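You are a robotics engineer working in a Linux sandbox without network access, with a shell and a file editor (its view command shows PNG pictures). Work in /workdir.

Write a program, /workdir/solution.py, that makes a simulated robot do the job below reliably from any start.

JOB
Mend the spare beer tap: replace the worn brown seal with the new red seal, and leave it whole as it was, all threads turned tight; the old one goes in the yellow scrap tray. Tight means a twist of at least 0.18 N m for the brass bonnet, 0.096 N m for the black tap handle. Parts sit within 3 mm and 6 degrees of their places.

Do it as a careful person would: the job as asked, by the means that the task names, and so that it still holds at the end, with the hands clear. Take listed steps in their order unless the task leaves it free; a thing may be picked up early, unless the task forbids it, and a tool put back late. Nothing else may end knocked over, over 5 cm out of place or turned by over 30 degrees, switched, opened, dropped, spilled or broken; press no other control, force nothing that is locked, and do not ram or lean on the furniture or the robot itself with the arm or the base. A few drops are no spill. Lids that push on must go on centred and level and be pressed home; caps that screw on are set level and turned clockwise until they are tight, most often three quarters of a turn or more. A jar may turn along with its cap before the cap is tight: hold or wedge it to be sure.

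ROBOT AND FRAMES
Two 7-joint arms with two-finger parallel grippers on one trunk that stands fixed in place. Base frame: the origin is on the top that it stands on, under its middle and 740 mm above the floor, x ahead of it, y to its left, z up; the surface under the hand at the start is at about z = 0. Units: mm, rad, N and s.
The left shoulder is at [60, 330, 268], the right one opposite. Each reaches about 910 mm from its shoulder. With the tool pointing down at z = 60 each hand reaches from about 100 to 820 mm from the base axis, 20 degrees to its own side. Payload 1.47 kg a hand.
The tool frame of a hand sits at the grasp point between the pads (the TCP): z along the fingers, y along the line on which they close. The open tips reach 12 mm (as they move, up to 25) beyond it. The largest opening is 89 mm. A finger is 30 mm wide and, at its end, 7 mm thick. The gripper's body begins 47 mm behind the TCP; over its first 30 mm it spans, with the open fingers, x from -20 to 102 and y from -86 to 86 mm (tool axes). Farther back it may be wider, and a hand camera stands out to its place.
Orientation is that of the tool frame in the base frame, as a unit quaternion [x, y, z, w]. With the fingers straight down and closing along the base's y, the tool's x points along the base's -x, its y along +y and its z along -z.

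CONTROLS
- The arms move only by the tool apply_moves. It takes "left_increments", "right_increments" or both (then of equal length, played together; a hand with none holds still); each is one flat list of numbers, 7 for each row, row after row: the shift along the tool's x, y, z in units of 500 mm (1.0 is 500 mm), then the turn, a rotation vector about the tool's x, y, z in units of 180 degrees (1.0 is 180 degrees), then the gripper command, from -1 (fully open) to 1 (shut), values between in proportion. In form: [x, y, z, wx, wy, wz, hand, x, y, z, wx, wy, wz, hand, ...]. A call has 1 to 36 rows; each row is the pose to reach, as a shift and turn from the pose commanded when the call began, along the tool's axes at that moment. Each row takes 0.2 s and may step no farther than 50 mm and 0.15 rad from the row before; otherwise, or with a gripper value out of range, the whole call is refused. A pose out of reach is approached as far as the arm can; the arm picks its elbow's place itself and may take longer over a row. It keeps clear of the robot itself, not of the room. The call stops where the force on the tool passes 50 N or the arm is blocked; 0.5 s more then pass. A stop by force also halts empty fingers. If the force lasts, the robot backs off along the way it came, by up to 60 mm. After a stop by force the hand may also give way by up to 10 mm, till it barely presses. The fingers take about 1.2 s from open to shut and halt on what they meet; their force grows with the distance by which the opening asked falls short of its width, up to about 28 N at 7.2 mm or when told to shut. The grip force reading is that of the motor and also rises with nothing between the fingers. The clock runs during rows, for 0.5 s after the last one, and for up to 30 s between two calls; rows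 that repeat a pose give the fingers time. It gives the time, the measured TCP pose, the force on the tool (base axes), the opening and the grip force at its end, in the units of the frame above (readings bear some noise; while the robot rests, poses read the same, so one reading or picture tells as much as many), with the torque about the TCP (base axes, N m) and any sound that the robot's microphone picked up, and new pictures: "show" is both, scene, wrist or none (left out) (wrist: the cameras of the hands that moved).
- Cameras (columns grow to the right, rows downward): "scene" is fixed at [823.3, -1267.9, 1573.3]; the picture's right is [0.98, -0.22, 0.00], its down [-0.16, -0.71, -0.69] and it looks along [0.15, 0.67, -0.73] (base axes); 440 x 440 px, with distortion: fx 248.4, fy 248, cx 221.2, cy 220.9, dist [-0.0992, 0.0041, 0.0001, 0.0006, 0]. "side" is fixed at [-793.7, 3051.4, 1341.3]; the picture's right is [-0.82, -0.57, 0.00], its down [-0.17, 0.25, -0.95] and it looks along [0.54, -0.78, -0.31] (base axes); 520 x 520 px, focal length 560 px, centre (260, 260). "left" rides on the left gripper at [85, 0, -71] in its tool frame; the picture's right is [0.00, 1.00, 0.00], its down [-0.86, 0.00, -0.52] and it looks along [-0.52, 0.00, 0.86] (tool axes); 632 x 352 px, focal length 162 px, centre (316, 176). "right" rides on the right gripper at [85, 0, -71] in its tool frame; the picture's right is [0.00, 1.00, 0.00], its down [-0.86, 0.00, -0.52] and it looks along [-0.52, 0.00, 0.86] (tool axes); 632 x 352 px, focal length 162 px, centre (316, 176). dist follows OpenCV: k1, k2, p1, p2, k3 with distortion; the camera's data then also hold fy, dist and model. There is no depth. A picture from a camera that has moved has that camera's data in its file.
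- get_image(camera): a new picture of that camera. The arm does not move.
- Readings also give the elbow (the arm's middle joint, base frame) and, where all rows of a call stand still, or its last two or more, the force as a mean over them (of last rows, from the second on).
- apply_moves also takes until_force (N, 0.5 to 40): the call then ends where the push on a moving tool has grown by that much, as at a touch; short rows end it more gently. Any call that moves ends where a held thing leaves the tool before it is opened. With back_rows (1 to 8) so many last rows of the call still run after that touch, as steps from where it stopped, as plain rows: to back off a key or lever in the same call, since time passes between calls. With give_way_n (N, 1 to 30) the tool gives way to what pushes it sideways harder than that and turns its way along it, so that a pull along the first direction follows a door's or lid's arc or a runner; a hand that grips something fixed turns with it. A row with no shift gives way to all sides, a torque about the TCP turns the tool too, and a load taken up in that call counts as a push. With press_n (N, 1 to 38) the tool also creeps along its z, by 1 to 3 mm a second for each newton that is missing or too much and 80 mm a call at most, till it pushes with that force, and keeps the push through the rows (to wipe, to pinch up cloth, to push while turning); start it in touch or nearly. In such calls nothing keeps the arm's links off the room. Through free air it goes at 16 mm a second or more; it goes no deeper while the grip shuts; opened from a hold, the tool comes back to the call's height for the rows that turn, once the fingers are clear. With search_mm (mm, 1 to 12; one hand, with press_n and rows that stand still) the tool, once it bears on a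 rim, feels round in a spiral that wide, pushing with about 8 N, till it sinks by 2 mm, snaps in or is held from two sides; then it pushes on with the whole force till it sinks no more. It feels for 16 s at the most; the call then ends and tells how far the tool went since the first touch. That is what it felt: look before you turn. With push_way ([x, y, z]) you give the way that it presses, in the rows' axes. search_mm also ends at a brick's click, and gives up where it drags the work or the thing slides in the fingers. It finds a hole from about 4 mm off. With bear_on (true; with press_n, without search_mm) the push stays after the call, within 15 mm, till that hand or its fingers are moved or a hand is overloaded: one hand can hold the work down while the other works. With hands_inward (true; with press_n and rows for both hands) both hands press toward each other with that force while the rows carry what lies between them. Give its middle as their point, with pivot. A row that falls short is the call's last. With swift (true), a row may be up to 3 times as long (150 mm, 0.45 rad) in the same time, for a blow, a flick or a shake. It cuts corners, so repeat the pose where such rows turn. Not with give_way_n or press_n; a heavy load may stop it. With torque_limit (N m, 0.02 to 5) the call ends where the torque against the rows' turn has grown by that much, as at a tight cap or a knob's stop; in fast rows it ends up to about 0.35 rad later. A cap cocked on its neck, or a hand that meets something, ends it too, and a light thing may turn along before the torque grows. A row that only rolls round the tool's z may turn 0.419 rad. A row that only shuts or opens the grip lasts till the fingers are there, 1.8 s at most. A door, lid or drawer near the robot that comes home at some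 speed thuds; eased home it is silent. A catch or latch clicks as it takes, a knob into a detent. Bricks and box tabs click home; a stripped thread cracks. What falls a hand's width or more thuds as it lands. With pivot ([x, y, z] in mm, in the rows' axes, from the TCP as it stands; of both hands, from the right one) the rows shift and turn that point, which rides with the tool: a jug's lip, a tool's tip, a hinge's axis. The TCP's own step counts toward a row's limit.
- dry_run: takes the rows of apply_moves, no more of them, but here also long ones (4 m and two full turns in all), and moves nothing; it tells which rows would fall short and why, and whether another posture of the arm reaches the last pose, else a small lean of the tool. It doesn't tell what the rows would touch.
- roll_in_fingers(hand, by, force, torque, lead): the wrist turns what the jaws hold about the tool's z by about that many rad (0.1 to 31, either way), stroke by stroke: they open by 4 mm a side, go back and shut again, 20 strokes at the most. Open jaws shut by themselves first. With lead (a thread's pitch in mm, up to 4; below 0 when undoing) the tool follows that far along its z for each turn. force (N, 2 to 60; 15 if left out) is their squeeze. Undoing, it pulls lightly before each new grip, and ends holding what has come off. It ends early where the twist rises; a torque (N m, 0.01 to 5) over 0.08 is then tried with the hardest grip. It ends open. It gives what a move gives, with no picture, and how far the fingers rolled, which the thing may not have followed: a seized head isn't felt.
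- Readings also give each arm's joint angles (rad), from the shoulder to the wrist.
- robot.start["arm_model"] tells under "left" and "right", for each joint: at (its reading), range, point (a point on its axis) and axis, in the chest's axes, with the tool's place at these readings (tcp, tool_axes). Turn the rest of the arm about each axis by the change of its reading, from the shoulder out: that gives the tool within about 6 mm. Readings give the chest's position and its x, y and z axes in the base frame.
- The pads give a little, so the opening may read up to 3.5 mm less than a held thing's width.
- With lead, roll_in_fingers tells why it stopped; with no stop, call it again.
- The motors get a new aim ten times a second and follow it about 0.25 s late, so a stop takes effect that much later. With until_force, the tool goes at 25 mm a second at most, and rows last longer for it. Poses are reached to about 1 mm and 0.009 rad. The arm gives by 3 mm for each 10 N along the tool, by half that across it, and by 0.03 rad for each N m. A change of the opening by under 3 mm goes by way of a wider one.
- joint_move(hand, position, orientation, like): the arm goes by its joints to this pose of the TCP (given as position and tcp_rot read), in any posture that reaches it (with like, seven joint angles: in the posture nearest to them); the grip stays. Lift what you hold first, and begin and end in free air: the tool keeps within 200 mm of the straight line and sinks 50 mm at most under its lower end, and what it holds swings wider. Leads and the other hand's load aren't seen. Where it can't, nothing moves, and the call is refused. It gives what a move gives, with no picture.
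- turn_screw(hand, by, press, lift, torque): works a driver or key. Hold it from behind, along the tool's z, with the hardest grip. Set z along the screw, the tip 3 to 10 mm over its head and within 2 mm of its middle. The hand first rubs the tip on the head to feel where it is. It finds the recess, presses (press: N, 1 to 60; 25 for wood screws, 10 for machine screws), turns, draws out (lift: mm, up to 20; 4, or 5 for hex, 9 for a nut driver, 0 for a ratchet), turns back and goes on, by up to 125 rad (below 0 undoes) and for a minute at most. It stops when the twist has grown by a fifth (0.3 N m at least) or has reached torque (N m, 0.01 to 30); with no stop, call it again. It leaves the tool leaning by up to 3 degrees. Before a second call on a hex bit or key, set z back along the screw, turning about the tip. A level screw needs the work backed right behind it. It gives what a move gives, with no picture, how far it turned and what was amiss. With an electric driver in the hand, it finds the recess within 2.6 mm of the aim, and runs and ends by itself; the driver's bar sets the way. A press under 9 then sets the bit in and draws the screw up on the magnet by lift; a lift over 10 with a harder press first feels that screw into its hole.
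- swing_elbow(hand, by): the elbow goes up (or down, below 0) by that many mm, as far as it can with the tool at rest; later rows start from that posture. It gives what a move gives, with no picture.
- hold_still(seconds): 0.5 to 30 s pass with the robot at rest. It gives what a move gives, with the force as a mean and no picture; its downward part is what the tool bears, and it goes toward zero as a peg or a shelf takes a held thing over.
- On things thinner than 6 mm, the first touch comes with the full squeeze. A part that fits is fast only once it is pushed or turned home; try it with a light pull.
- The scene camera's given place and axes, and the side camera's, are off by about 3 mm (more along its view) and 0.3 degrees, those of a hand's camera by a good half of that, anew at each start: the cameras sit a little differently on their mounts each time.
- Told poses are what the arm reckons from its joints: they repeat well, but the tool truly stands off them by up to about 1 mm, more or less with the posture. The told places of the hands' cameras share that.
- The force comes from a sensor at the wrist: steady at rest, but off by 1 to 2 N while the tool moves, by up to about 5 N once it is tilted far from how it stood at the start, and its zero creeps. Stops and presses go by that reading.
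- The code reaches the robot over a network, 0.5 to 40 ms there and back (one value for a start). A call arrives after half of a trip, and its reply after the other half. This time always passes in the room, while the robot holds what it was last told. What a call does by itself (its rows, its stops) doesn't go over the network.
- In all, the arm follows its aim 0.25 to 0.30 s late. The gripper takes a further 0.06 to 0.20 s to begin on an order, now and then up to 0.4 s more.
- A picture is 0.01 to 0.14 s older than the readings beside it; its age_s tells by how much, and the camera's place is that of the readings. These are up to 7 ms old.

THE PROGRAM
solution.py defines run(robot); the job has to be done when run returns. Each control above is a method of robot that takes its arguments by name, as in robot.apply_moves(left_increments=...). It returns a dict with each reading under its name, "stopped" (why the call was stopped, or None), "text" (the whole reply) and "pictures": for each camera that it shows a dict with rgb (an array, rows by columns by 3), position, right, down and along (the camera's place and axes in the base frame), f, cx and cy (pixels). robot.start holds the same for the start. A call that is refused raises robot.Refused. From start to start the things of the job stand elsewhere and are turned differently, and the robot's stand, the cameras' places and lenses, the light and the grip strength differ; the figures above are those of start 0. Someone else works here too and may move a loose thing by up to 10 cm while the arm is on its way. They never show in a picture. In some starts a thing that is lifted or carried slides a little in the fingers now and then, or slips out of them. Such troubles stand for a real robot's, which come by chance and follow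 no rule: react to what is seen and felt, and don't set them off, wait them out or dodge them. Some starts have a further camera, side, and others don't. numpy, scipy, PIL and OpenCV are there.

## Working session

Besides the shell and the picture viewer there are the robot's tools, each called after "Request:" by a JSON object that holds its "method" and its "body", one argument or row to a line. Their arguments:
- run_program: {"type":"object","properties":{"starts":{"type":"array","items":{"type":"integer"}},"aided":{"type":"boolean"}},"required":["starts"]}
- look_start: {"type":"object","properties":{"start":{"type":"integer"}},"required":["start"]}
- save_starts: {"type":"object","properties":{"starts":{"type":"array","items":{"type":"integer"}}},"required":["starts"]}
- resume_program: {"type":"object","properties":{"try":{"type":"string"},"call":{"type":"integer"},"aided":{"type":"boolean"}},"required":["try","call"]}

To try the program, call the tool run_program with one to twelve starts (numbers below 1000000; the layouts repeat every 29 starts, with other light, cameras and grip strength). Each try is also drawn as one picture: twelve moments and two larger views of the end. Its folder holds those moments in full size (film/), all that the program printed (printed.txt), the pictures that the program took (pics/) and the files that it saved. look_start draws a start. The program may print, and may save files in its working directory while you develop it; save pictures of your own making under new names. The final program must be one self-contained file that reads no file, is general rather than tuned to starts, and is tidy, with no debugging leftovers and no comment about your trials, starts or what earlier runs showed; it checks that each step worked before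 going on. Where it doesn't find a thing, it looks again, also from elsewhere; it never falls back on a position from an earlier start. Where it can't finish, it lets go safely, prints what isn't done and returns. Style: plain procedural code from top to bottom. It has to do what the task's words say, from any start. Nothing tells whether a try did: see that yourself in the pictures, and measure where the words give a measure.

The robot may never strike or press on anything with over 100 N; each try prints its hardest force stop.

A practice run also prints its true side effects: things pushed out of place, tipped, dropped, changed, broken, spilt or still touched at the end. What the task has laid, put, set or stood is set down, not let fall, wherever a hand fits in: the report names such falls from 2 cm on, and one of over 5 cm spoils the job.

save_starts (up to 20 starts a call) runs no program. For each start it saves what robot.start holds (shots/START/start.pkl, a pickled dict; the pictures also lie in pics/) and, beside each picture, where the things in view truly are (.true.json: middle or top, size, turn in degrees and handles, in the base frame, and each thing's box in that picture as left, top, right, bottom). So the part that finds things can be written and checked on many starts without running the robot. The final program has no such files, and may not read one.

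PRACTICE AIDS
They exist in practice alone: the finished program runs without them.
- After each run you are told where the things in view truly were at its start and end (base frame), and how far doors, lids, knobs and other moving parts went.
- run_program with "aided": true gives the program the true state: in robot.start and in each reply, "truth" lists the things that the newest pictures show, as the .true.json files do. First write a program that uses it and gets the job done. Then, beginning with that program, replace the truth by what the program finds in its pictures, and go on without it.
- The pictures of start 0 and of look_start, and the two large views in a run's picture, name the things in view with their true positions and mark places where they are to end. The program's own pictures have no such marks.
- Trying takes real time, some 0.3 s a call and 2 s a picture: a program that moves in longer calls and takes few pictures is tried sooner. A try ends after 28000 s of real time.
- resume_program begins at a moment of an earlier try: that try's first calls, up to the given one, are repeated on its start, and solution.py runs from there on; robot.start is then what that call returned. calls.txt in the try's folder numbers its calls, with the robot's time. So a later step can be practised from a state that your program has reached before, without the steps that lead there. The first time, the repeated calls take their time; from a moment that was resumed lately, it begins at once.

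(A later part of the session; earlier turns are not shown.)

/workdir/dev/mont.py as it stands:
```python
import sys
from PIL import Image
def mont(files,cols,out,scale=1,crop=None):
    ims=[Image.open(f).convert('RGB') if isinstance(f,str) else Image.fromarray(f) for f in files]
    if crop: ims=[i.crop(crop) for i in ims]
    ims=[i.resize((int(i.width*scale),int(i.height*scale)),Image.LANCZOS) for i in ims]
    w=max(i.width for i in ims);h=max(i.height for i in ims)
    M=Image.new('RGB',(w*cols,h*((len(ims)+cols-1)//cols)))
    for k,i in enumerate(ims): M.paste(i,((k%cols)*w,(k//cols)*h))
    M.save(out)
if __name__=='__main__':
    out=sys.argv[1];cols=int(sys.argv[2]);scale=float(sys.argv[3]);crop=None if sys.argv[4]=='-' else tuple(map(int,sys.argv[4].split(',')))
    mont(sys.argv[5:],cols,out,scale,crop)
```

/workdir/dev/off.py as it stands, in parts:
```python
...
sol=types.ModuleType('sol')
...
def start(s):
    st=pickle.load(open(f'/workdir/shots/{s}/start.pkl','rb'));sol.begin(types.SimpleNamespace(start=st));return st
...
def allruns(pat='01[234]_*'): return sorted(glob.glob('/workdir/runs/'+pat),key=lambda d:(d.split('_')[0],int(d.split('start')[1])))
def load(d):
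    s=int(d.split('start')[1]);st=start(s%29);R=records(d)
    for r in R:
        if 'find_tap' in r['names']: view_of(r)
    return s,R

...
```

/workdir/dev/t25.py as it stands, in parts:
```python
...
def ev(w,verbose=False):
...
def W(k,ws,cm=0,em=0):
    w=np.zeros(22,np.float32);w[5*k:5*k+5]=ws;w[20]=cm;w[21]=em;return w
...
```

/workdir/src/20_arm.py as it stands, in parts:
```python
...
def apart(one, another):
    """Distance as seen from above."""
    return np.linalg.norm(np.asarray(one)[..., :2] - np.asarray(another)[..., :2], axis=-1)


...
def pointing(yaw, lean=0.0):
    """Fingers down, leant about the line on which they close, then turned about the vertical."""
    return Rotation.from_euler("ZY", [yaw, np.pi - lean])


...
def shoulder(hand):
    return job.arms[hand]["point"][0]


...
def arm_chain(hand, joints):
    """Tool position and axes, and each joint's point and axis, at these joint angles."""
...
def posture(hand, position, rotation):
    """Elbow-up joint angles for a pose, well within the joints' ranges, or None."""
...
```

```bash
cd /workdir/dev; cat > t26.py <<'E'
from t25 import *
for k in (1,2):
    for ws in([1,.5,.5,.5,2],[1,.5,.5,0,0],[1,.5,.5,.5,0],[1,.3,.3,0,0],[1,.3,.3,.3,0],[1,.3,.3,.3,1],[1,.3,.3,.3,2.7],[1,.4,.4,.4,2],[1,.4,.4,0,2],[1,.6,.3,0,2],[1,.5,.5,0,1],[1,.5,.5,0,4],[1,.2,.2,0,1],[1,0,0,0,1]): print(k,ws,*ev(W(k,ws)))
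ev(W(1,[1,.4,.4,.4,2]),True)
E
python3 t26.py
```

```text
1 [1, 0.5, 0.5, 0.5, 2] {'bad': 2, 'ok': 152, 'sign': 4} {'ok': 93, 'sign': 27, 'ang': 5, 'bad': 2} {'ok': 26, 'sign': 2} {'ok': 147}
1 [1, 0.5, 0.5, 0, 0] {'bad': 3, 'ok': 149, 'ang': 2, 'sign': 4} {'ok': 99, 'sign': 10, 'ang': 15, 'bad': 3} {'ok': 25, 'ang': 3} {'ok': 147}
1 [1, 0.5, 0.5, 0.5, 0] {'bad': 3, 'ok': 149, 'ang': 2, 'sign': 4} {'ok': 83, 'sign': 25, 'ang': 15, 'bad': 4} {'ok': 23, 'sign': 2, 'ang': 3} {'ok': 147}
1 [1, 0.3, 0.3, 0, 0] {'bad': 2, 'ok': 150, 'ang': 2, 'sign': 4} {'ok': 99, 'sign': 9, 'ang': 15, 'bad': 4} {'ok': 25, 'ang': 2, 'sign': 1} {'ok': 147}
1 [1, 0.3, 0.3, 0.3, 0] {'bad': 2, 'ok': 150, 'ang': 2, 'sign': 4} {'ok': 85, 'sign': 25, 'ang': 14, 'bad': 3} {'ok': 24, 'sign': 2, 'ang': 2} {'ok': 147}
1 [1, 0.3, 0.3, 0.3, 1] {'bad': 1, 'ok': 153, 'sign': 4} {'ok': 92, 'sign': 25, 'ang': 8, 'bad': 2} {'ok': 26, 'sign': 2} {'ok': 147}
1 [1, 0.3, 0.3, 0.3, 2.7] {'bad': 1, 'ok': 153, 'sign': 4} {'ok': 97, 'sign': 23, 'bad': 5, 'ang': 2} {'ok': 26, 'sign': 2} {'ok': 147}
1 [1, 0.4, 0.4, 0.4, 2] {'bad': 1, 'ok': 153, 'sign': 4} {'ok': 93, 'sign': 27, 'ang': 4, 'bad': 3} {'ok': 26, 'sign': 2} {'ok': 147}
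1 [1, 0.4, 0.4, 0, 2] {'bad': 1, 'ok': 153, 'sign': 4} {'ok': 110, 'sign': 10, 'ang': 4, 'bad': 3} {'ok': 28} {'ok': 147}
1 [1, 0.6, 0.3, 0, 2] {'bad': 1, 'ok': 149, 'sign': 8} {'ok': 95, 'sign': 26, 'ang': 3, 'bad': 3} {'ok': 23, 'sign': 5} {'ok': 141, 'sign': 6}
1 [1, 0.5, 0.5, 0, 1] {'bad': 2, 'ok': 150, 'ang': 2, 'sign': 4} {'ok': 103, 'sign': 10, 'ang': 11, 'bad': 3} {'ok': 28} {'ok': 147}
1 [1, 0.5, 0.5, 0, 4] {'bad': 1, 'ok': 152, 'sign': 5} {'ok': 109, 'ang': 3, 'bad': 6, 'sign': 9} {'ok': 28} {'ok': 147}
1 [1, 0.2, 0.2, 0, 1] {'bad': 1, 'ok': 153, 'sign': 4} {'ok': 102, 'sign': 16, 'ang': 6, 'bad': 3} {'ok': 26, 'sign': 2} {'ok': 146, 'sign': 1}
1 [1, 0, 0, 0, 1] {'bad': 2, 'ok': 133, 'sign': 23} {'sign': 44, 'bad': 26, 'ok': 49, 'ang': 8} {'sign': 14, 'ok': 14} {'ok': 123, 'sign': 24}
2 [1, 0.5, 0.5, 0.5, 2] {'ok': 149, 'bad': 3, 'sign': 5, 'ang': 1} {'ok': 107, 'sign': 14, 'ang': 5, 'bad': 1} {'ok': 28} {'ok': 147}
2 [1, 0.5, 0.5, 0, 0] {'ok': 145, 'sign': 6, 'ang': 4, 'bad': 3} {'ok': 97, 'sign': 13, 'ang': 13, 'bad': 4} {'ok': 25, 'ang': 2, 'sign': 1} {'ok': 146, 'sign': 1}
2 [1, 0.5, 0.5, 0.5, 0] {'ok': 145, 'sign': 6, 'ang': 4, 'bad': 3} {'ok': 98, 'sign': 12, 'ang': 13, 'bad': 4} {'ok': 26, 'ang': 2} {'ok': 147}
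2 [1, 0.3, 0.3, 0, 0] {'ok': 146, 'sign': 6, 'ang': 4, 'bad': 2} {'ok': 99, 'sign': 12, 'ang': 14, 'bad': 2} {'ok': 25, 'sign': 2, 'ang': 1} {'ok': 145, 'sign': 2}
2 [1, 0.3, 0.3, 0.3, 0] {'ok': 146, 'sign': 6, 'ang': 4, 'bad': 2} {'ok': 98, 'sign': 14, 'ang': 13, 'bad': 2} {'ok': 26, 'ang': 1, 'sign': 1} {'ok': 147}
2 [1, 0.3, 0.3, 0.3, 1] {'ok': 152, 'bad': 1, 'sign': 4, 'ang': 1} {'ok': 104, 'sign': 15, 'ang': 6, 'bad': 2} {'ok': 27, 'sign': 1} {'ok': 147}
2 [1, 0.3, 0.3, 0.3, 2.7] {'bad': 3, 'ok': 151, 'sign': 4} {'ok': 105, 'sign': 13, 'ang': 3, 'bad': 6} {'ok': 27, 'sign': 1} {'ok': 147}
2 [1, 0.4, 0.4, 0.4, 2] {'ok': 153, 'bad': 1, 'sign': 4} {'ok': 108, 'sign': 13, 'ang': 4, 'bad': 2} {'ok': 28} {'ok': 147}
2 [1, 0.4, 0.4, 0, 2] {'ok': 153, 'bad': 1, 'sign': 4} {'ok': 107, 'sign': 12, 'ang': 4, 'bad': 4} {'ok': 27, 'sign': 1} {'ok': 146, 'sign': 1}
2 [1, 0.6, 0.3, 0, 2] {'bad': 1, 'ok': 149, 'sign': 8} {'ok': 95, 'sign': 27, 'ang': 3, 'bad': 2} {'ok': 23, 'sign': 5} {'ok': 134, 'sign': 13}
2 [1, 0.5, 0.5, 0, 1] {'ok': 147, 'sign': 6, 'ang': 2, 'bad': 3} {'ok': 105, 'sign': 12, 'ang': 8, 'bad': 2} {'ok': 27, 'sign': 1} {'ok': 146, 'sign': 1}
2 [1, 0.5, 0.5, 0, 4] {'bad': 2, 'ok': 150, 'sign': 6} {'ok': 104, 'sign': 14, 'ang': 3, 'bad': 6} {'ok': 27, 'sign': 1} {'ok': 146, 'sign': 1}
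2 [1, 0.2, 0.2, 0, 1] {'ok': 149, 'sign': 7, 'bad': 1, 'ang': 1} {'ok': 106, 'sign': 10, 'ang': 4, 'bad': 7} {'ok': 26, 'sign': 2} {'ok': 145, 'sign': 2}
2 [1, 0, 0, 0, 1] {'ok': 129, 'sign': 20, 'bad': 9} {'sign': 37, 'ok': 50, 'bad': 32, 'ang': 8} {'sign': 11, 'ok': 15, 'bad': 2} {'ok': 119, 'sign': 21, 'bad': 7}
0:143 [0. 0. 1.] ok [(158, 'bad', 'ok')]
0:226 [ 0.87  0.5  -0.  ] ok []
0:345 [-0. -0. -1.] ok []
12:127 [0. 0. 1.] sign []
12:210 [-0.97  0.26  0.  ] ok []
17:142 [0. 0. 1.] ok []
17:225 [-0.97  0.26  0.  ] ok []
1:143 [0. 0. 1.] ok []
1:226 [0.97 0.26 0.  ] ok []
21:185 [-0. -0. -1.] ok []
25:150 [-1.   -0.02 -0.  ] ok []
25:160 [-0. -0. -1.] ok []
27:164 [-0. -0. -1.] ok [(180, 'sign', 'ok'), (182, 'sign', 'ok'), (200, 'sign', 'ok')]
28:163 [-0. -0. -1.] ok []
2:142 [0. 0. 1.] ok []
3:142 [0. 0. 1.] ok []
3:225 [-0.71  0.71  0.  ] ok []
5:141 [0. 0. 1.] ok []
5:204 [0. 0. 1.] ok []
5:267 [0. 0. 1.] ok []
6:141 [0. 0. 1.] ok []
6:226 [0.97 0.24 0.  ] ok []
7:142 [0. 0. 1.] ok []
7:202 [0. 0. 1.] ok []
7:265 [0. 0. 1.] sign []
8:283 [-0. -0. -1.] ok []
9:142 [0. 0. 1.] ok []
9:225 [1. 0. 0.] ok []
```

```bash
cd /workdir; for r in 018_start5 018_start6 018_start7; do echo == $r; grep -n -B7 -m1 "could not reach" runs/$r/trace.txt | cut -c1-520; done; grep -l "could not reach" runs/01[2-7]*/trace.txt
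```

```text
== 018_start5
203-197 DRY bonnet:come_near/approach/in_reach left hand would fall short: row 1, 3 (row 1: joint 4 at its end (1 is at the shoulder); short by 29.0 mm and 0.0 rad; another posture of the arm reach
204-198 349.2 l bonnet:pick_up/come_near/set_jaws [235.9, 111.3, 290.1] e 34.2 150.1 F [-0.1, 0.4, 0.7] Mz -0.03 op 46.8 0.0  
205-199 352.0 l bonnet:travel/swing_to/joint_move [273.7, 140.7, 289.9] e 34.3 105.1 F [-1.1, 0.1, 0.3] Mz 0.07 op 46.8 0.1  
206-200 DRY bonnet:come_near/approach/in_reach every row is in reach
207-201 354.0 l bonnet:pick_up/come_near/approach [273.8, 141.0, 149.7] e 34.2 105.2 F [-0.8, 0.2, 0.4] Mz 0.05 op 46.8 0.1  
208-202 354.9 l bonnet:pick_up/come_near/approach [274.0, 141.0, 145.9] e 34.3 105.1 F [-0.9, 0.3, 0.4] Mz 0.07 op 46.8 0.1  ["left hand out of reach, approached as far as the arm can: row 2 (row 2: the arm would meet the robot's body; short by 4.0 mm and 0.0 rad)"]
209-203 356.4 l bonnet:pick_up/come_near/approach [274.1, 140.9, 146.1] e 34.3 105.1 F [-0.8, 0.1, 0.3] Mz 0.05 op 46.8 0.0  
210:##### the left hand could not reach
== 018_start6
489-474 DRY bonnet:set_down/approach/in_reach every row is in reach
490-475 744.2 l bonnet:stand_on_table/set_down/approach [170.4, -68.2, 149.6] e 35.7 90.3 F [0.2, 0.2, -0.7] Mz 0.02 op 32.3 28.0  
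491-476 746.0 l bonnet:stand_on_table/set_down/approach [170.1, -68.3, 124.2] e 35.7 90.4 F [0.0, 0.5, -0.4] Mz 0.01 op 32.3 27.7  
492-477 748.5 l bonnet:stand_on_table/set_down/approach [170.1, -94.4, 87.3] e 35.7 90.4 F [0.4, 0.4, -0.4] Mz -0.02 op 32.3 28.2  
493-478 PIC l bonnet:stand_on_table/set_down/look true [170.0, -103.0, 71.0] yaw 43.0 tilt 160 in tool [-2.5  0.1 18.3]
494-479 749.5 l bonnet:_tip/stand_on_table/set_down [170.3, -96.3, 85.4] e 35.6 89.9 F [0.0, 0.4, -0.4] Mz 0.02 op 32.3 27.9  ['left hand out of reach, approached as far as the arm can: row 2 (row 2: joint 1 at its end (1 is at the shoulder); short by 7.0 mm and 0.0 rad)']
495-480 751.0 l bonnet:_tip/stand_on_table/set_down [170.4, -96.3, 85.2] e 35.7 89.8 F [0.1, 0.4, -0.3] Mz 0.01 op 32.3 28.5  
496:##### the left hand could not reach
== 018_start7
201-   SPOT bonnet (array([289., 180.,  14.]), array([-0.,  0., -1.])) true ([289.0, 180.0, 14.0], 0)
202-196 351.3 l bonnet:pick_up/come_near/set_jaws [257.2, 126.0, 290.0] e 34.3 -120.1 F [-0.5, -0.2, 0.3] Mz -0.01 op 46.8 0.0  
203-197 356.4 l bonnet:travel/swing_to/joint_move [272.6, 240.5, 289.9] e 34.4 105.2 F [-0.3, -0.3, 0.1] Mz 0.04 op 46.8 0.1  
204-198 DRY bonnet:come_near/approach/in_reach every row is in reach
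205-199 358.6 l bonnet:pick_up/come_near/approach [271.8, 240.6, 149.1] e 34.5 105.1 F [-0.6, -0.4, -0.3] Mz 0.06 op 46.8 0.0  
206-200 359.7 l bonnet:pick_up/come_near/approach [272.5, 240.8, 140.9] e 34.4 104.9 F [-0.3, -0.3, 0.2] Mz 0.03 op 46.8 0.1  ["left hand out of reach, approached as far as the arm can: row 3 (row 3: the arm would meet the robot's body; short by 4.0 mm and 0.0 rad)"]
207-201 361.3 l bonnet:pick_up/come_near/approach [272.5, 240.8, 140.9] e 34.4 105.1 F [-0.3, -0.2, 0.1] Mz 0.04 op 46.8 0.0  
208:##### the left hand could not reach
runs/014_start25/trace.txt
```

```bash
cd /workdir; grep -h "DRY" runs/01[2-8]*/trace.txt | grep -v "every row is in reach" | cut -c1-260 | awk '{$1="";print}' | sed 's/[0-9.-]\+/N/g' | sort | uniq -c | sort -rn | head -20; python3 -c "
import pickle,numpy as np
np.set_printoptions(suppress=True,precision=2)
s=pickle.load(open('shots/0/start.pkl','rb'))
for h in('left','right'):
  for k,v in s['arm_model'][h].items(): print(h,k,np.array(v).round(2).tolist())
"
```

```text
     66  DRY bonnet:set_down/approach/in_reach left hand would fall short: row N, N, N (row N: joint N, N at its end (N is at the shoulder); short by N mm and N rad; another posture of the arm
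      2  DRY bonnet:come_near/approach/in_reach left hand would fall short: row N, N (row N: joint N at its end (N is at the shoulder); short by N mm and N rad; another posture of the arm reach
      1  DRY new seal:come_near/approach/in_reach right hand would fall short: row N, N, N, N (row N: the arm would meet the other arm; short by N mm and N rad; another posture of the arm reache
      1  DRY new seal:come_near/approach/in_reach left hand would fall short: row N, N, N, N (row N: the arm would meet the other arm; short by N mm and N rad; another posture of the arm reaches
      1  DRY handle:stand_on_table/approach/can_descend right hand would fall short: row N, N (row N: the arm would meet the other arm; short by N mm and N rad; another posture of the arm reaches the
      1  DRY bonnet:stand_on_table/approach/can_descend right hand would fall short: row N, N (row N: the arm would meet the other arm; short by N mm and N rad; another posture of the arm reaches the
      1  DRY bonnet:stand_on_table/approach/can_descend right hand would fall short: row N (row N: the arm would meet the other arm; short by N mm and N rad; another posture of the arm reaches the las
      1  DRY bonnet:set_down/approach/in_reach left hand would fall short: row N, N (row N: the arm would meet the robot's body; short by N mm and N rad; another posture of the arm reaches the
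      1  DRY bonnet:_views/approach/in_reach left hand would fall short: row N, N, N, N (row N: the arm would meet the robot's body; short by N mm and N rad; another posture of the arm reach
left at [0.71, -0.27, 0.11, 1.86, 0.03, 1.55, -2.32]
left range [[-3.05, 3.05], [-2.02, 2.06], [-3.05, 3.05], [-0.05, 3.16], [-3.05, 3.05], [-1.66, 3.11], [-3.05, 3.05]]
left point [[60.0, 330.0, 0.0], [60.0, 330.0, 0.0], [0.6, 381.5, 282.3], [34.7, 344.1, 296.3], [266.9, 90.6, 367.9], [266.9, 90.6, 367.9], [318.6, 34.9, 270.9]]
left axis [[0.0, 0.0, -1.0], [0.66, 0.76, 0.0], [0.2, -0.18, -0.96], [0.73, 0.68, 0.03], [-0.68, 0.73, 0.02], [0.73, 0.68, -0.0], [0.0, -0.0, 1.0]]Traceback (most recent call last):
  File "<string>", line 6, in <module>
    for k,v in s['arm_model'][h].items(): print(h,k,np.array(v).round(2).tolist())
                                                    ~~~~~~~~~~~~~~~~~^^^
numpy._core._exceptions._UFuncOutputCastingError: Cannot cast ufunc 'multiply' output from dtype('float64') to dtype('bool') with casting rule 'same_kind'
```

```bash
cd /workdir/dev; cat > t27.py <<'E'
from off import *
import re
start(0)
def wr(h,p,lean,yaw):
    q=sol.posture(h,np.array(p),sol.pointing(np.radians(yaw),-np.radians(lean)))
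    if q is None: return None
    pts=sol.arm_chain(h,q)[2];return round(float(sol.apart(pts[5],sol.shoulder(h)))),round(pts[5][2]),q.round(2)
print(wr('left',[274.0, 141.0, 145.9],34.3,105.1),wr('left',[272.5, 240.8, 140.9],34.4,105),wr('left',[170.3, -96.3, 85.4],35.6,89.9))
out={}
for d in allruns('01[678]_*'):
    for l in open(d+'/trace.txt').readlines()[:1200]:
        m=re.match(r'\d+ [\d.]+ (\w) (\S+) (\[.*?\]) e (\S+) (\S+)',l)
        if m and 'joint_move' not in l:
            h='left' if m[1]=='l' else 'right';p=np.array(eval(m[3]));k=(h,*np.rint(p/25),round(float(m[4])/10))
            if k in out or sol.apart(p,sol.shoulder(h))>400: continue
            out[k]=(wr(h,p,float(m[4]),float(m[5])),d[-11:],m[2],m[3],m[4],'out of reach' in l)
for o in sorted([o for o in out.values() if o[0]],key=lambda o:o[0][0])[:45]: print(o)
E
python3 t27.py; cd ..; grep -h -B1 "DRY" runs/018*/trace.txt | grep -B1 "fall short" | cut -c1-200 | head -30
```

```text
None None None
((56, 479, array([-0.14, -1.39,  0.  ,  2.88,  0.56,  1.43, -1.2 ])), '/018_start7', 'bonnet:_views/set_jaws', '[257.5, 233.9, 290.2]', '34.3', False)
((91, 462, array([ 1.12, -1.22,  0.  ,  2.89, -0.38,  0.99,  0.73])), '/018_start5', 'bonnet:pick_up/come_near/set_jaws', '[235.9, 111.3, 290.1]', '34.2', False)
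((97, 460, array([ 0.23, -1.19,  0.  ,  2.89, -0.34,  0.93,  0.63])), '/018_start6', 'bonnet:travel/swing_to/withdraw', '[349.5, 314.0, 290.3]', '34.3', False)
((99, 459, array([ 0.2 , -1.18,  0.  ,  2.89, -0.31,  0.9 , -2.57])), '/018_start6', 'bonnet:_views/withdraw', '[353.6, 316.3, 290.7]', '-34.3', False)
((106, 494, array([-0.23, -1.12,  0.  ,  2.77,  0.6 ,  1.49, -1.59])), '/018_start7', 'washer:_tip/free_hands/withdraw', '[272.8, 241.2, 289.6]', '34.3', False)
((108, 474, array([-0.23, -1.13,  0.  ,  2.83,  0.58,  1.14, -1.17])), '/018_start2', 'bonnet:travel/swing_to/withdraw', '[333.5, 284.9, 290.4]', '35.7', False)
((112, 465, array([ 1.5 , -1.11,  0.  ,  2.85, -0.75,  1.22, -1.7 ])), '/018_start5', 'bonnet:_views/withdraw', '[216.3, 99.8, 290.4]', '-42.8', False)
((113, 474, array([ 0.4 , -1.1 ,  0.  ,  2.82,  0.52,  1.08, -1.08])), '/018_start5', 'washer:_tip/free_hands/withdraw', '[273.7, 141.1, 290.0]', '34.2', False)
((114, 456, array([ 0.75, -1.1 ,  0.  ,  2.87, -0.37,  0.84,  0.66])), '/018_start2', 'bonnet:travel/swing_to/withdraw', '[317.0, 157.0, 289.8]', '35.4', False)
((119, 462, array([ 0.91, -1.07,  0.  ,  2.84,  0.47,  0.91, -0.87])), '/018_start6', 'bonnet:travel/swing_to/withdraw', '[190.6, 52.5, 289.9]', '35.5', False)
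((125, 512, array([ 0.19, -1.03,  0.  ,  2.68,  0.32,  1.34, -1.17])), '/018_start7', 'bonnet:_views/withdraw', '[279.1, 216.7, 290.2]', '19.9', False)
((126, 375, array([ 0.25, -0.96,  0.  ,  3.05,  0.39,  0.91, -1.28])), '/018_start7', 'bonnet:_views/approach', '[279.2, 216.6, 150.3]', '20.0', False)
((129, 474, array([-0.43, -1.02,  0.  ,  2.79,  0.57,  1.06, -1.16])), '/018_start6', 'bonnet:travel/swing_to/withdraw', '[356.6, 360.9, 290.3]', '35.4', False)
((134, 457, array([ 0.03, -0.99,  0.  ,  2.83,  0.4 ,  0.78, -0.7 ])), '/018_start2', 'bonnet:travel/swing_to/withdraw', '[383.7, 272.8, 289.9]', '35.6', False)
((136, 465, array([ 0.47, -0.99,  0.  ,  2.8 , -0.52,  0.9 ,  0.97])), '/018_start6', 'bonnet:travel/swing_to/withdraw', '[370.4, 254.2, 289.9]', '35.8', False)
((137, 458, array([ 0.52, -0.98,  0.  ,  2.82, -0.42,  0.79,  0.74])), '/018_start6', 'bonnet:travel/swing_to/withdraw', '[367.7, 210.1, 290.2]', '35.5', False)
((137, 515, array([ 1.  , -0.97,  0.  ,  2.65, -0.34,  1.36,  1.32])), '/018_start7', 'bonnet:_views/withdraw', '[252.2, 170.0, 290.2]', '20.1', False)
((138, 378, array([ 0.94, -0.88,  0.  ,  3.01, -0.42,  0.92,  1.44])), '/018_start7', 'bonnet:_views/approach', '[251.6, 169.8, 150.1]', '20.2', False)
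((141, 501, array([-0.68, -0.96,  0.  ,  2.69,  0.61,  1.52, -1.79])), '/018_start6', 'bonnet:travel/swing_to/withdraw', '[299.1, 343.4, 290.3]', '35.4', False)
((144, 464, array([ 0.66, -0.94,  0.  ,  2.79, -0.5 ,  0.84,  0.92])), '/018_start2', 'bonnet:travel/swing_to/withdraw', '[355.2, 180.3, 290.1]', '35.7', False)
((144, 556, array([ 0.16, -0.91,  0.  ,  2.51,  0.  ,  1.54,  2.3 ])), '/018_start7', 'bonnet:_views/set_jaws', '[277.9, 294.7, 309.9]', '-0.1', False)
((145, 461, array([-0.34, -0.94,  0.  ,  2.8 ,  0.47,  0.81, -0.84])), '/018_start6', 'bonnet:travel/swing_to/withdraw', '[390.2, 386.4, 290.2]', '35.6', False)
((145, 369, array([-0.58, -0.82,  0.  ,  3.02,  0.71,  1.11, -2.01])), '/018_start6', 'bonnet:stand_on_table/set_down/approach', '[299.1, 342.8, 149.7]', '35.5', False)
((147, 341, array([ 0.31, -0.72,  0.  ,  3.06, -0.9 ,  0.41,  1.34])), '/018_start6', 'bonnet:stand_on_table/set_down/approach', '[370.1, 253.7, 149.8]', '35.3', False)
((147, 347, array([-0.56, -0.74,  0.  ,  3.05,  0.76,  1.  , -2.08])), '/018_start6', 'bonnet:stand_on_table/set_down/approach', '[299.2, 343.2, 124.3]', '35.5', False)
((153, 458, array([ 0.67, -0.9 ,  0.  ,  2.79,  0.33,  0.71, -0.57])), '/018_start1', 'washer:free_hands/withdraw', '[312.4, 89.8, 290.6]', '34.3', False)
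((154, 503, array([ 0.76, -0.9 ,  0.  ,  2.66, -0.6 ,  1.55,  1.87])), '/018_start6', 'bonnet:travel/swing_to/withdraw', '[298.5, 296.7, 289.6]', '35.6', False)
((157, 341, array([ 0.5 , -0.65,  0.  ,  3.03, -0.95,  0.35,  1.34])), '/018_start2', 'bonnet:stand_on_table/set_down/approach', '[355.8, 180.3, 150.2]', '35.5', False)
((157, 325, array([ 0.25, -0.59,  0.  ,  3.05, -1.15,  0.32,  1.56])), '/018_start6', 'bonnet:stand_on_table/set_down/approach', '[370.5, 254.1, 124.0]', '35.3', False)
((159, 307, array([ 0.17, -0.5 ,  0.  ,  3.06,  1.43,  0.35, -1.94])), '/018_start2', 'bonnet:stand_on_table/set_down/approach', '[352.8, 267.7, 90.8]', '35.7', False)
((159, 372, array([ 0.66, -0.74,  0.  ,  2.97, -0.69,  1.12,  2.09])), '/018_start6', 'bonnet:stand_on_table/set_down/approach', '[299.4, 296.6, 149.7]', '35.6', False)
((159, 338, array([-0.16, -0.64,  0.  ,  3.03,  0.96,  0.29, -1.29])), '/018_start6', 'bonnet:stand_on_table/set_down/approach', '[390.8, 385.8, 149.8]', '35.7', False)
((159, 456, array([ 1.15, -0.87,  0.  ,  2.78,  0.38,  0.69, -0.64])), '/018_start6', 'bonnet:travel/swing_to/withdraw', '[169.8, -8.0, 290.6]', '35.4', False)
((162, 349, array([ 0.64, -0.66,  0.  ,  3.  , -0.74,  1.03,  2.16])), '/018_start6', 'bonnet:stand_on_table/set_down/approach', '[299.0, 296.6, 124.1]', '35.6', False)
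((163, 315, array([ 0.46, -0.52,  0.  ,  3.04, -0.92,  0.81,  2.22])), '/018_start6', 'bonnet:stand_on_table/set_down/approach', '[311.8, 319.3, 87.2]', '35.4', False)
((164, 329, array([ 0.84, -0.57,  0.  ,  3.02,  0.82,  0.16, -0.98])), '/018_start1', 'bonnet:pick_up/come_near/approach', '[312.1, 89.2, 149.2]', '34.2', False)
((164, 316, array([ 0.46, -0.51,  0.  ,  3.04, -0.92,  0.82,  2.23])), '/018_start6', 'bonnet:stand_on_table/set_down/approach', '[312.4, 319.2, 87.8]', '35.6', False)
((166, 321, array([ 0.27, -0.53,  0.  ,  3.02, -1.29,  0.16,  1.51])), '/018_start6', 'bonnet:stand_on_table/set_down/approach', '[367.8, 210.1, 123.7]', '35.6', False)
((168, 328, array([ 0.46, -0.55,  0.  ,  3.01, -1.18,  0.28,  1.55])), '/018_start2', 'bonnet:stand_on_table/set_down/approach', '[355.3, 179.8, 127.8]', '35.5', False)
((171, 448, array([ 0.46, -0.8 ,  0.  ,  2.77,  0.89,  0.79, -1.38])), '/018_start1', 'bonnet:_views/withdraw', '[335.1, 90.3, 290.2]', '46.9', False)
((173, 455, array([ 0.73, -0.8 ,  0.  ,  2.75,  0.3 ,  0.63, -0.5 ])), '/018_start1', 'bonnet:_views/withdraw', '[318.3, 64.7, 290.0]', '34.6', False)
((173, 325, array([-0.11, -0.51,  0.  ,  3.  ,  1.29,  0.22, -1.58])), '/018_start6', 'bonnet:stand_on_table/set_down/approach', '[390.1, 386.1, 123.7]', '35.6', False)
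((173, 457, array([ 0.6 , -0.8 ,  0.  ,  2.75, -0.31,  0.65,  0.53])), '/018_start9', 'bonnet:travel/swing_to/withdraw', '[379.6, 144.9, 290.3]', '34.5', False)
((174, 456, array([ 0.73, -0.8 ,  0.  ,  2.75,  0.3 ,  0.64,  2.63])), '/018_start1', 'bonnet:_views/withdraw', '[318.5, 65.0, 290.0]', '-34.3', False)
((175, 290, array([ 1.13, -0.34,  0.  ,  3.02, -1.71,  0.55, -0.71])), '/018_start5', 'bonnet:_views/approach', '[243.5, 92.1, 69.7]', '-42.9', False)
196 348.5 l bonnet:travel/swing_to/joint_move [235.7, 111.3, 289.9] e 34.3 150.1 F [0.2, 0.5, 0.6] Mz -0.05 op 46.8 0.1  
197 DRY bonnet:come_near/approach/in_reach left hand would fall short: row 1, 3 (row 1: joint 4 at its end (1 is at the shoulder); short by 29.0 mm and 0.0 rad; another posture of the arm reach
--
259 435.2 l bonnet:travel/swing_to/joint_move [236.2, 111.2, 290.2] e 34.5 150.1 F [0.1, 0.7, 0.6] Mz -0.06 op 46.8 0.1  
260 DRY bonnet:come_near/approach/in_reach left hand would fall short: row 1, 3 (row 1: joint 4 at its end (1 is at the shoulder); short by 29.0 mm and 0.0 rad; another posture of the arm reach
--
210 364.4 l bonnet:travel/swing_to/joint_move [347.5, 313.5, 290.0] e -35.7 15.2 F [-0.3, 0.4, -0.5] Mz -0.05 op 32.8 27.8  
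211 DRY bonnet:set_down/approach/in_reach left hand would fall short: row 1, 3 (row 1: the arm would meet the robot's body; short by 6.0 mm and 0.0 rad; another posture of the arm reaches the 
--
339 546.6 l bonnet:travel/swing_to/joint_move [276.6, 381.0, 290.3] e 35.4 150.2 F [0.0, 0.5, -0.2] Mz -0.02 op 32.3 27.9  
340 DRY bonnet:set_down/approach/in_reach left hand would fall short: row 1, 2, 3 (row 1: joint 2, 4 at its end (1 is at the shoulder); short by 32.0 mm and 0.0 rad; another posture of the arm
--
415 655.5 l bonnet:travel/swing_to/joint_move [286.7, 333.7, 289.8] e 35.8 135.0 F [-0.1, 0.2, -0.1] Mz 0.01 op 32.3 27.7  
416 DRY bonnet:set_down/approach/in_reach left hand would fall short: row 1, 2, 3 (row 1: joint 2, 4 at its end (1 is at the shoulder); short by 10.0 mm and 0.0 rad; another posture of the arm
--
491 767.7 l bonnet:travel/swing_to/joint_move [276.3, 380.8, 290.2] e 35.6 150.2 F [-0.2, 0.2, -0.4] Mz 0.0 op 32.3 27.8  
492 DRY bonnet:set_down/approach/in_reach left hand would fall short: row 1, 2, 3 (row 1: joint 2, 4 at its end (1 is at the shoulder); short by 32.0 mm and 0.0 rad; another posture of the arm
--
567 882.1 l bonnet:travel/swing_to/joint_move [286.9, 333.8, 289.6] e 35.5 134.7 F [0.0, 0.0, -0.4] Mz 0.01 op 32.3 27.6  
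568 DRY bonnet:set_down/approach/in_reach left hand would fall short: row 1, 2, 3 (row 1: joint 2, 4 at its end (1 is at the shoulder); short by 9.0 mm and 0.0 rad; another posture of the arm 
--
643 996.0 l bonnet:travel/swing_to/joint_move [276.8, 380.5, 289.5] e 35.6 149.9 F [-0.4, 0.3, -0.6] Mz 0.01 op 32.3 27.3  
644 DRY bonnet:set_down/approach/in_reach left hand would fall short: row 1, 2, 3 (row 1: joint 2, 4 at its end (1 is at the shoulder); short by 32.0 mm and 0.0 rad; another posture of the arm
--
719 1111.7 l bonnet:travel/swing_to/joint_move [286.3, 333.1, 290.3] e 35.4 135.3 F [-0.3, 0.2, -0.8] Mz 0.02 op 32.3 27.6  
720 DRY bonnet:set_down/approach/in_reach left hand would fall short: row 1, 2, 3 (row 1: joint 2, 4 at its end (1 is at the shoulder); short by 10.0 mm and 0.0 rad; another posture of the arm
--
795 1227.5 l bonnet:travel/swing_to/joint_move [277.1, 380.4, 289.3] e 35.5 150.2 F [-0.1, 0.1, -0.5] Mz 0.02 op 32.3 28.2  
796 DRY bonnet:set_down/approach/in_reach left hand would fall short: row 1, 2, 3 (row 1: joint 2, 4 at its end (1 is at the shoulder); short by 32.0 mm and 0.0 rad; another posture of the arm
--
```

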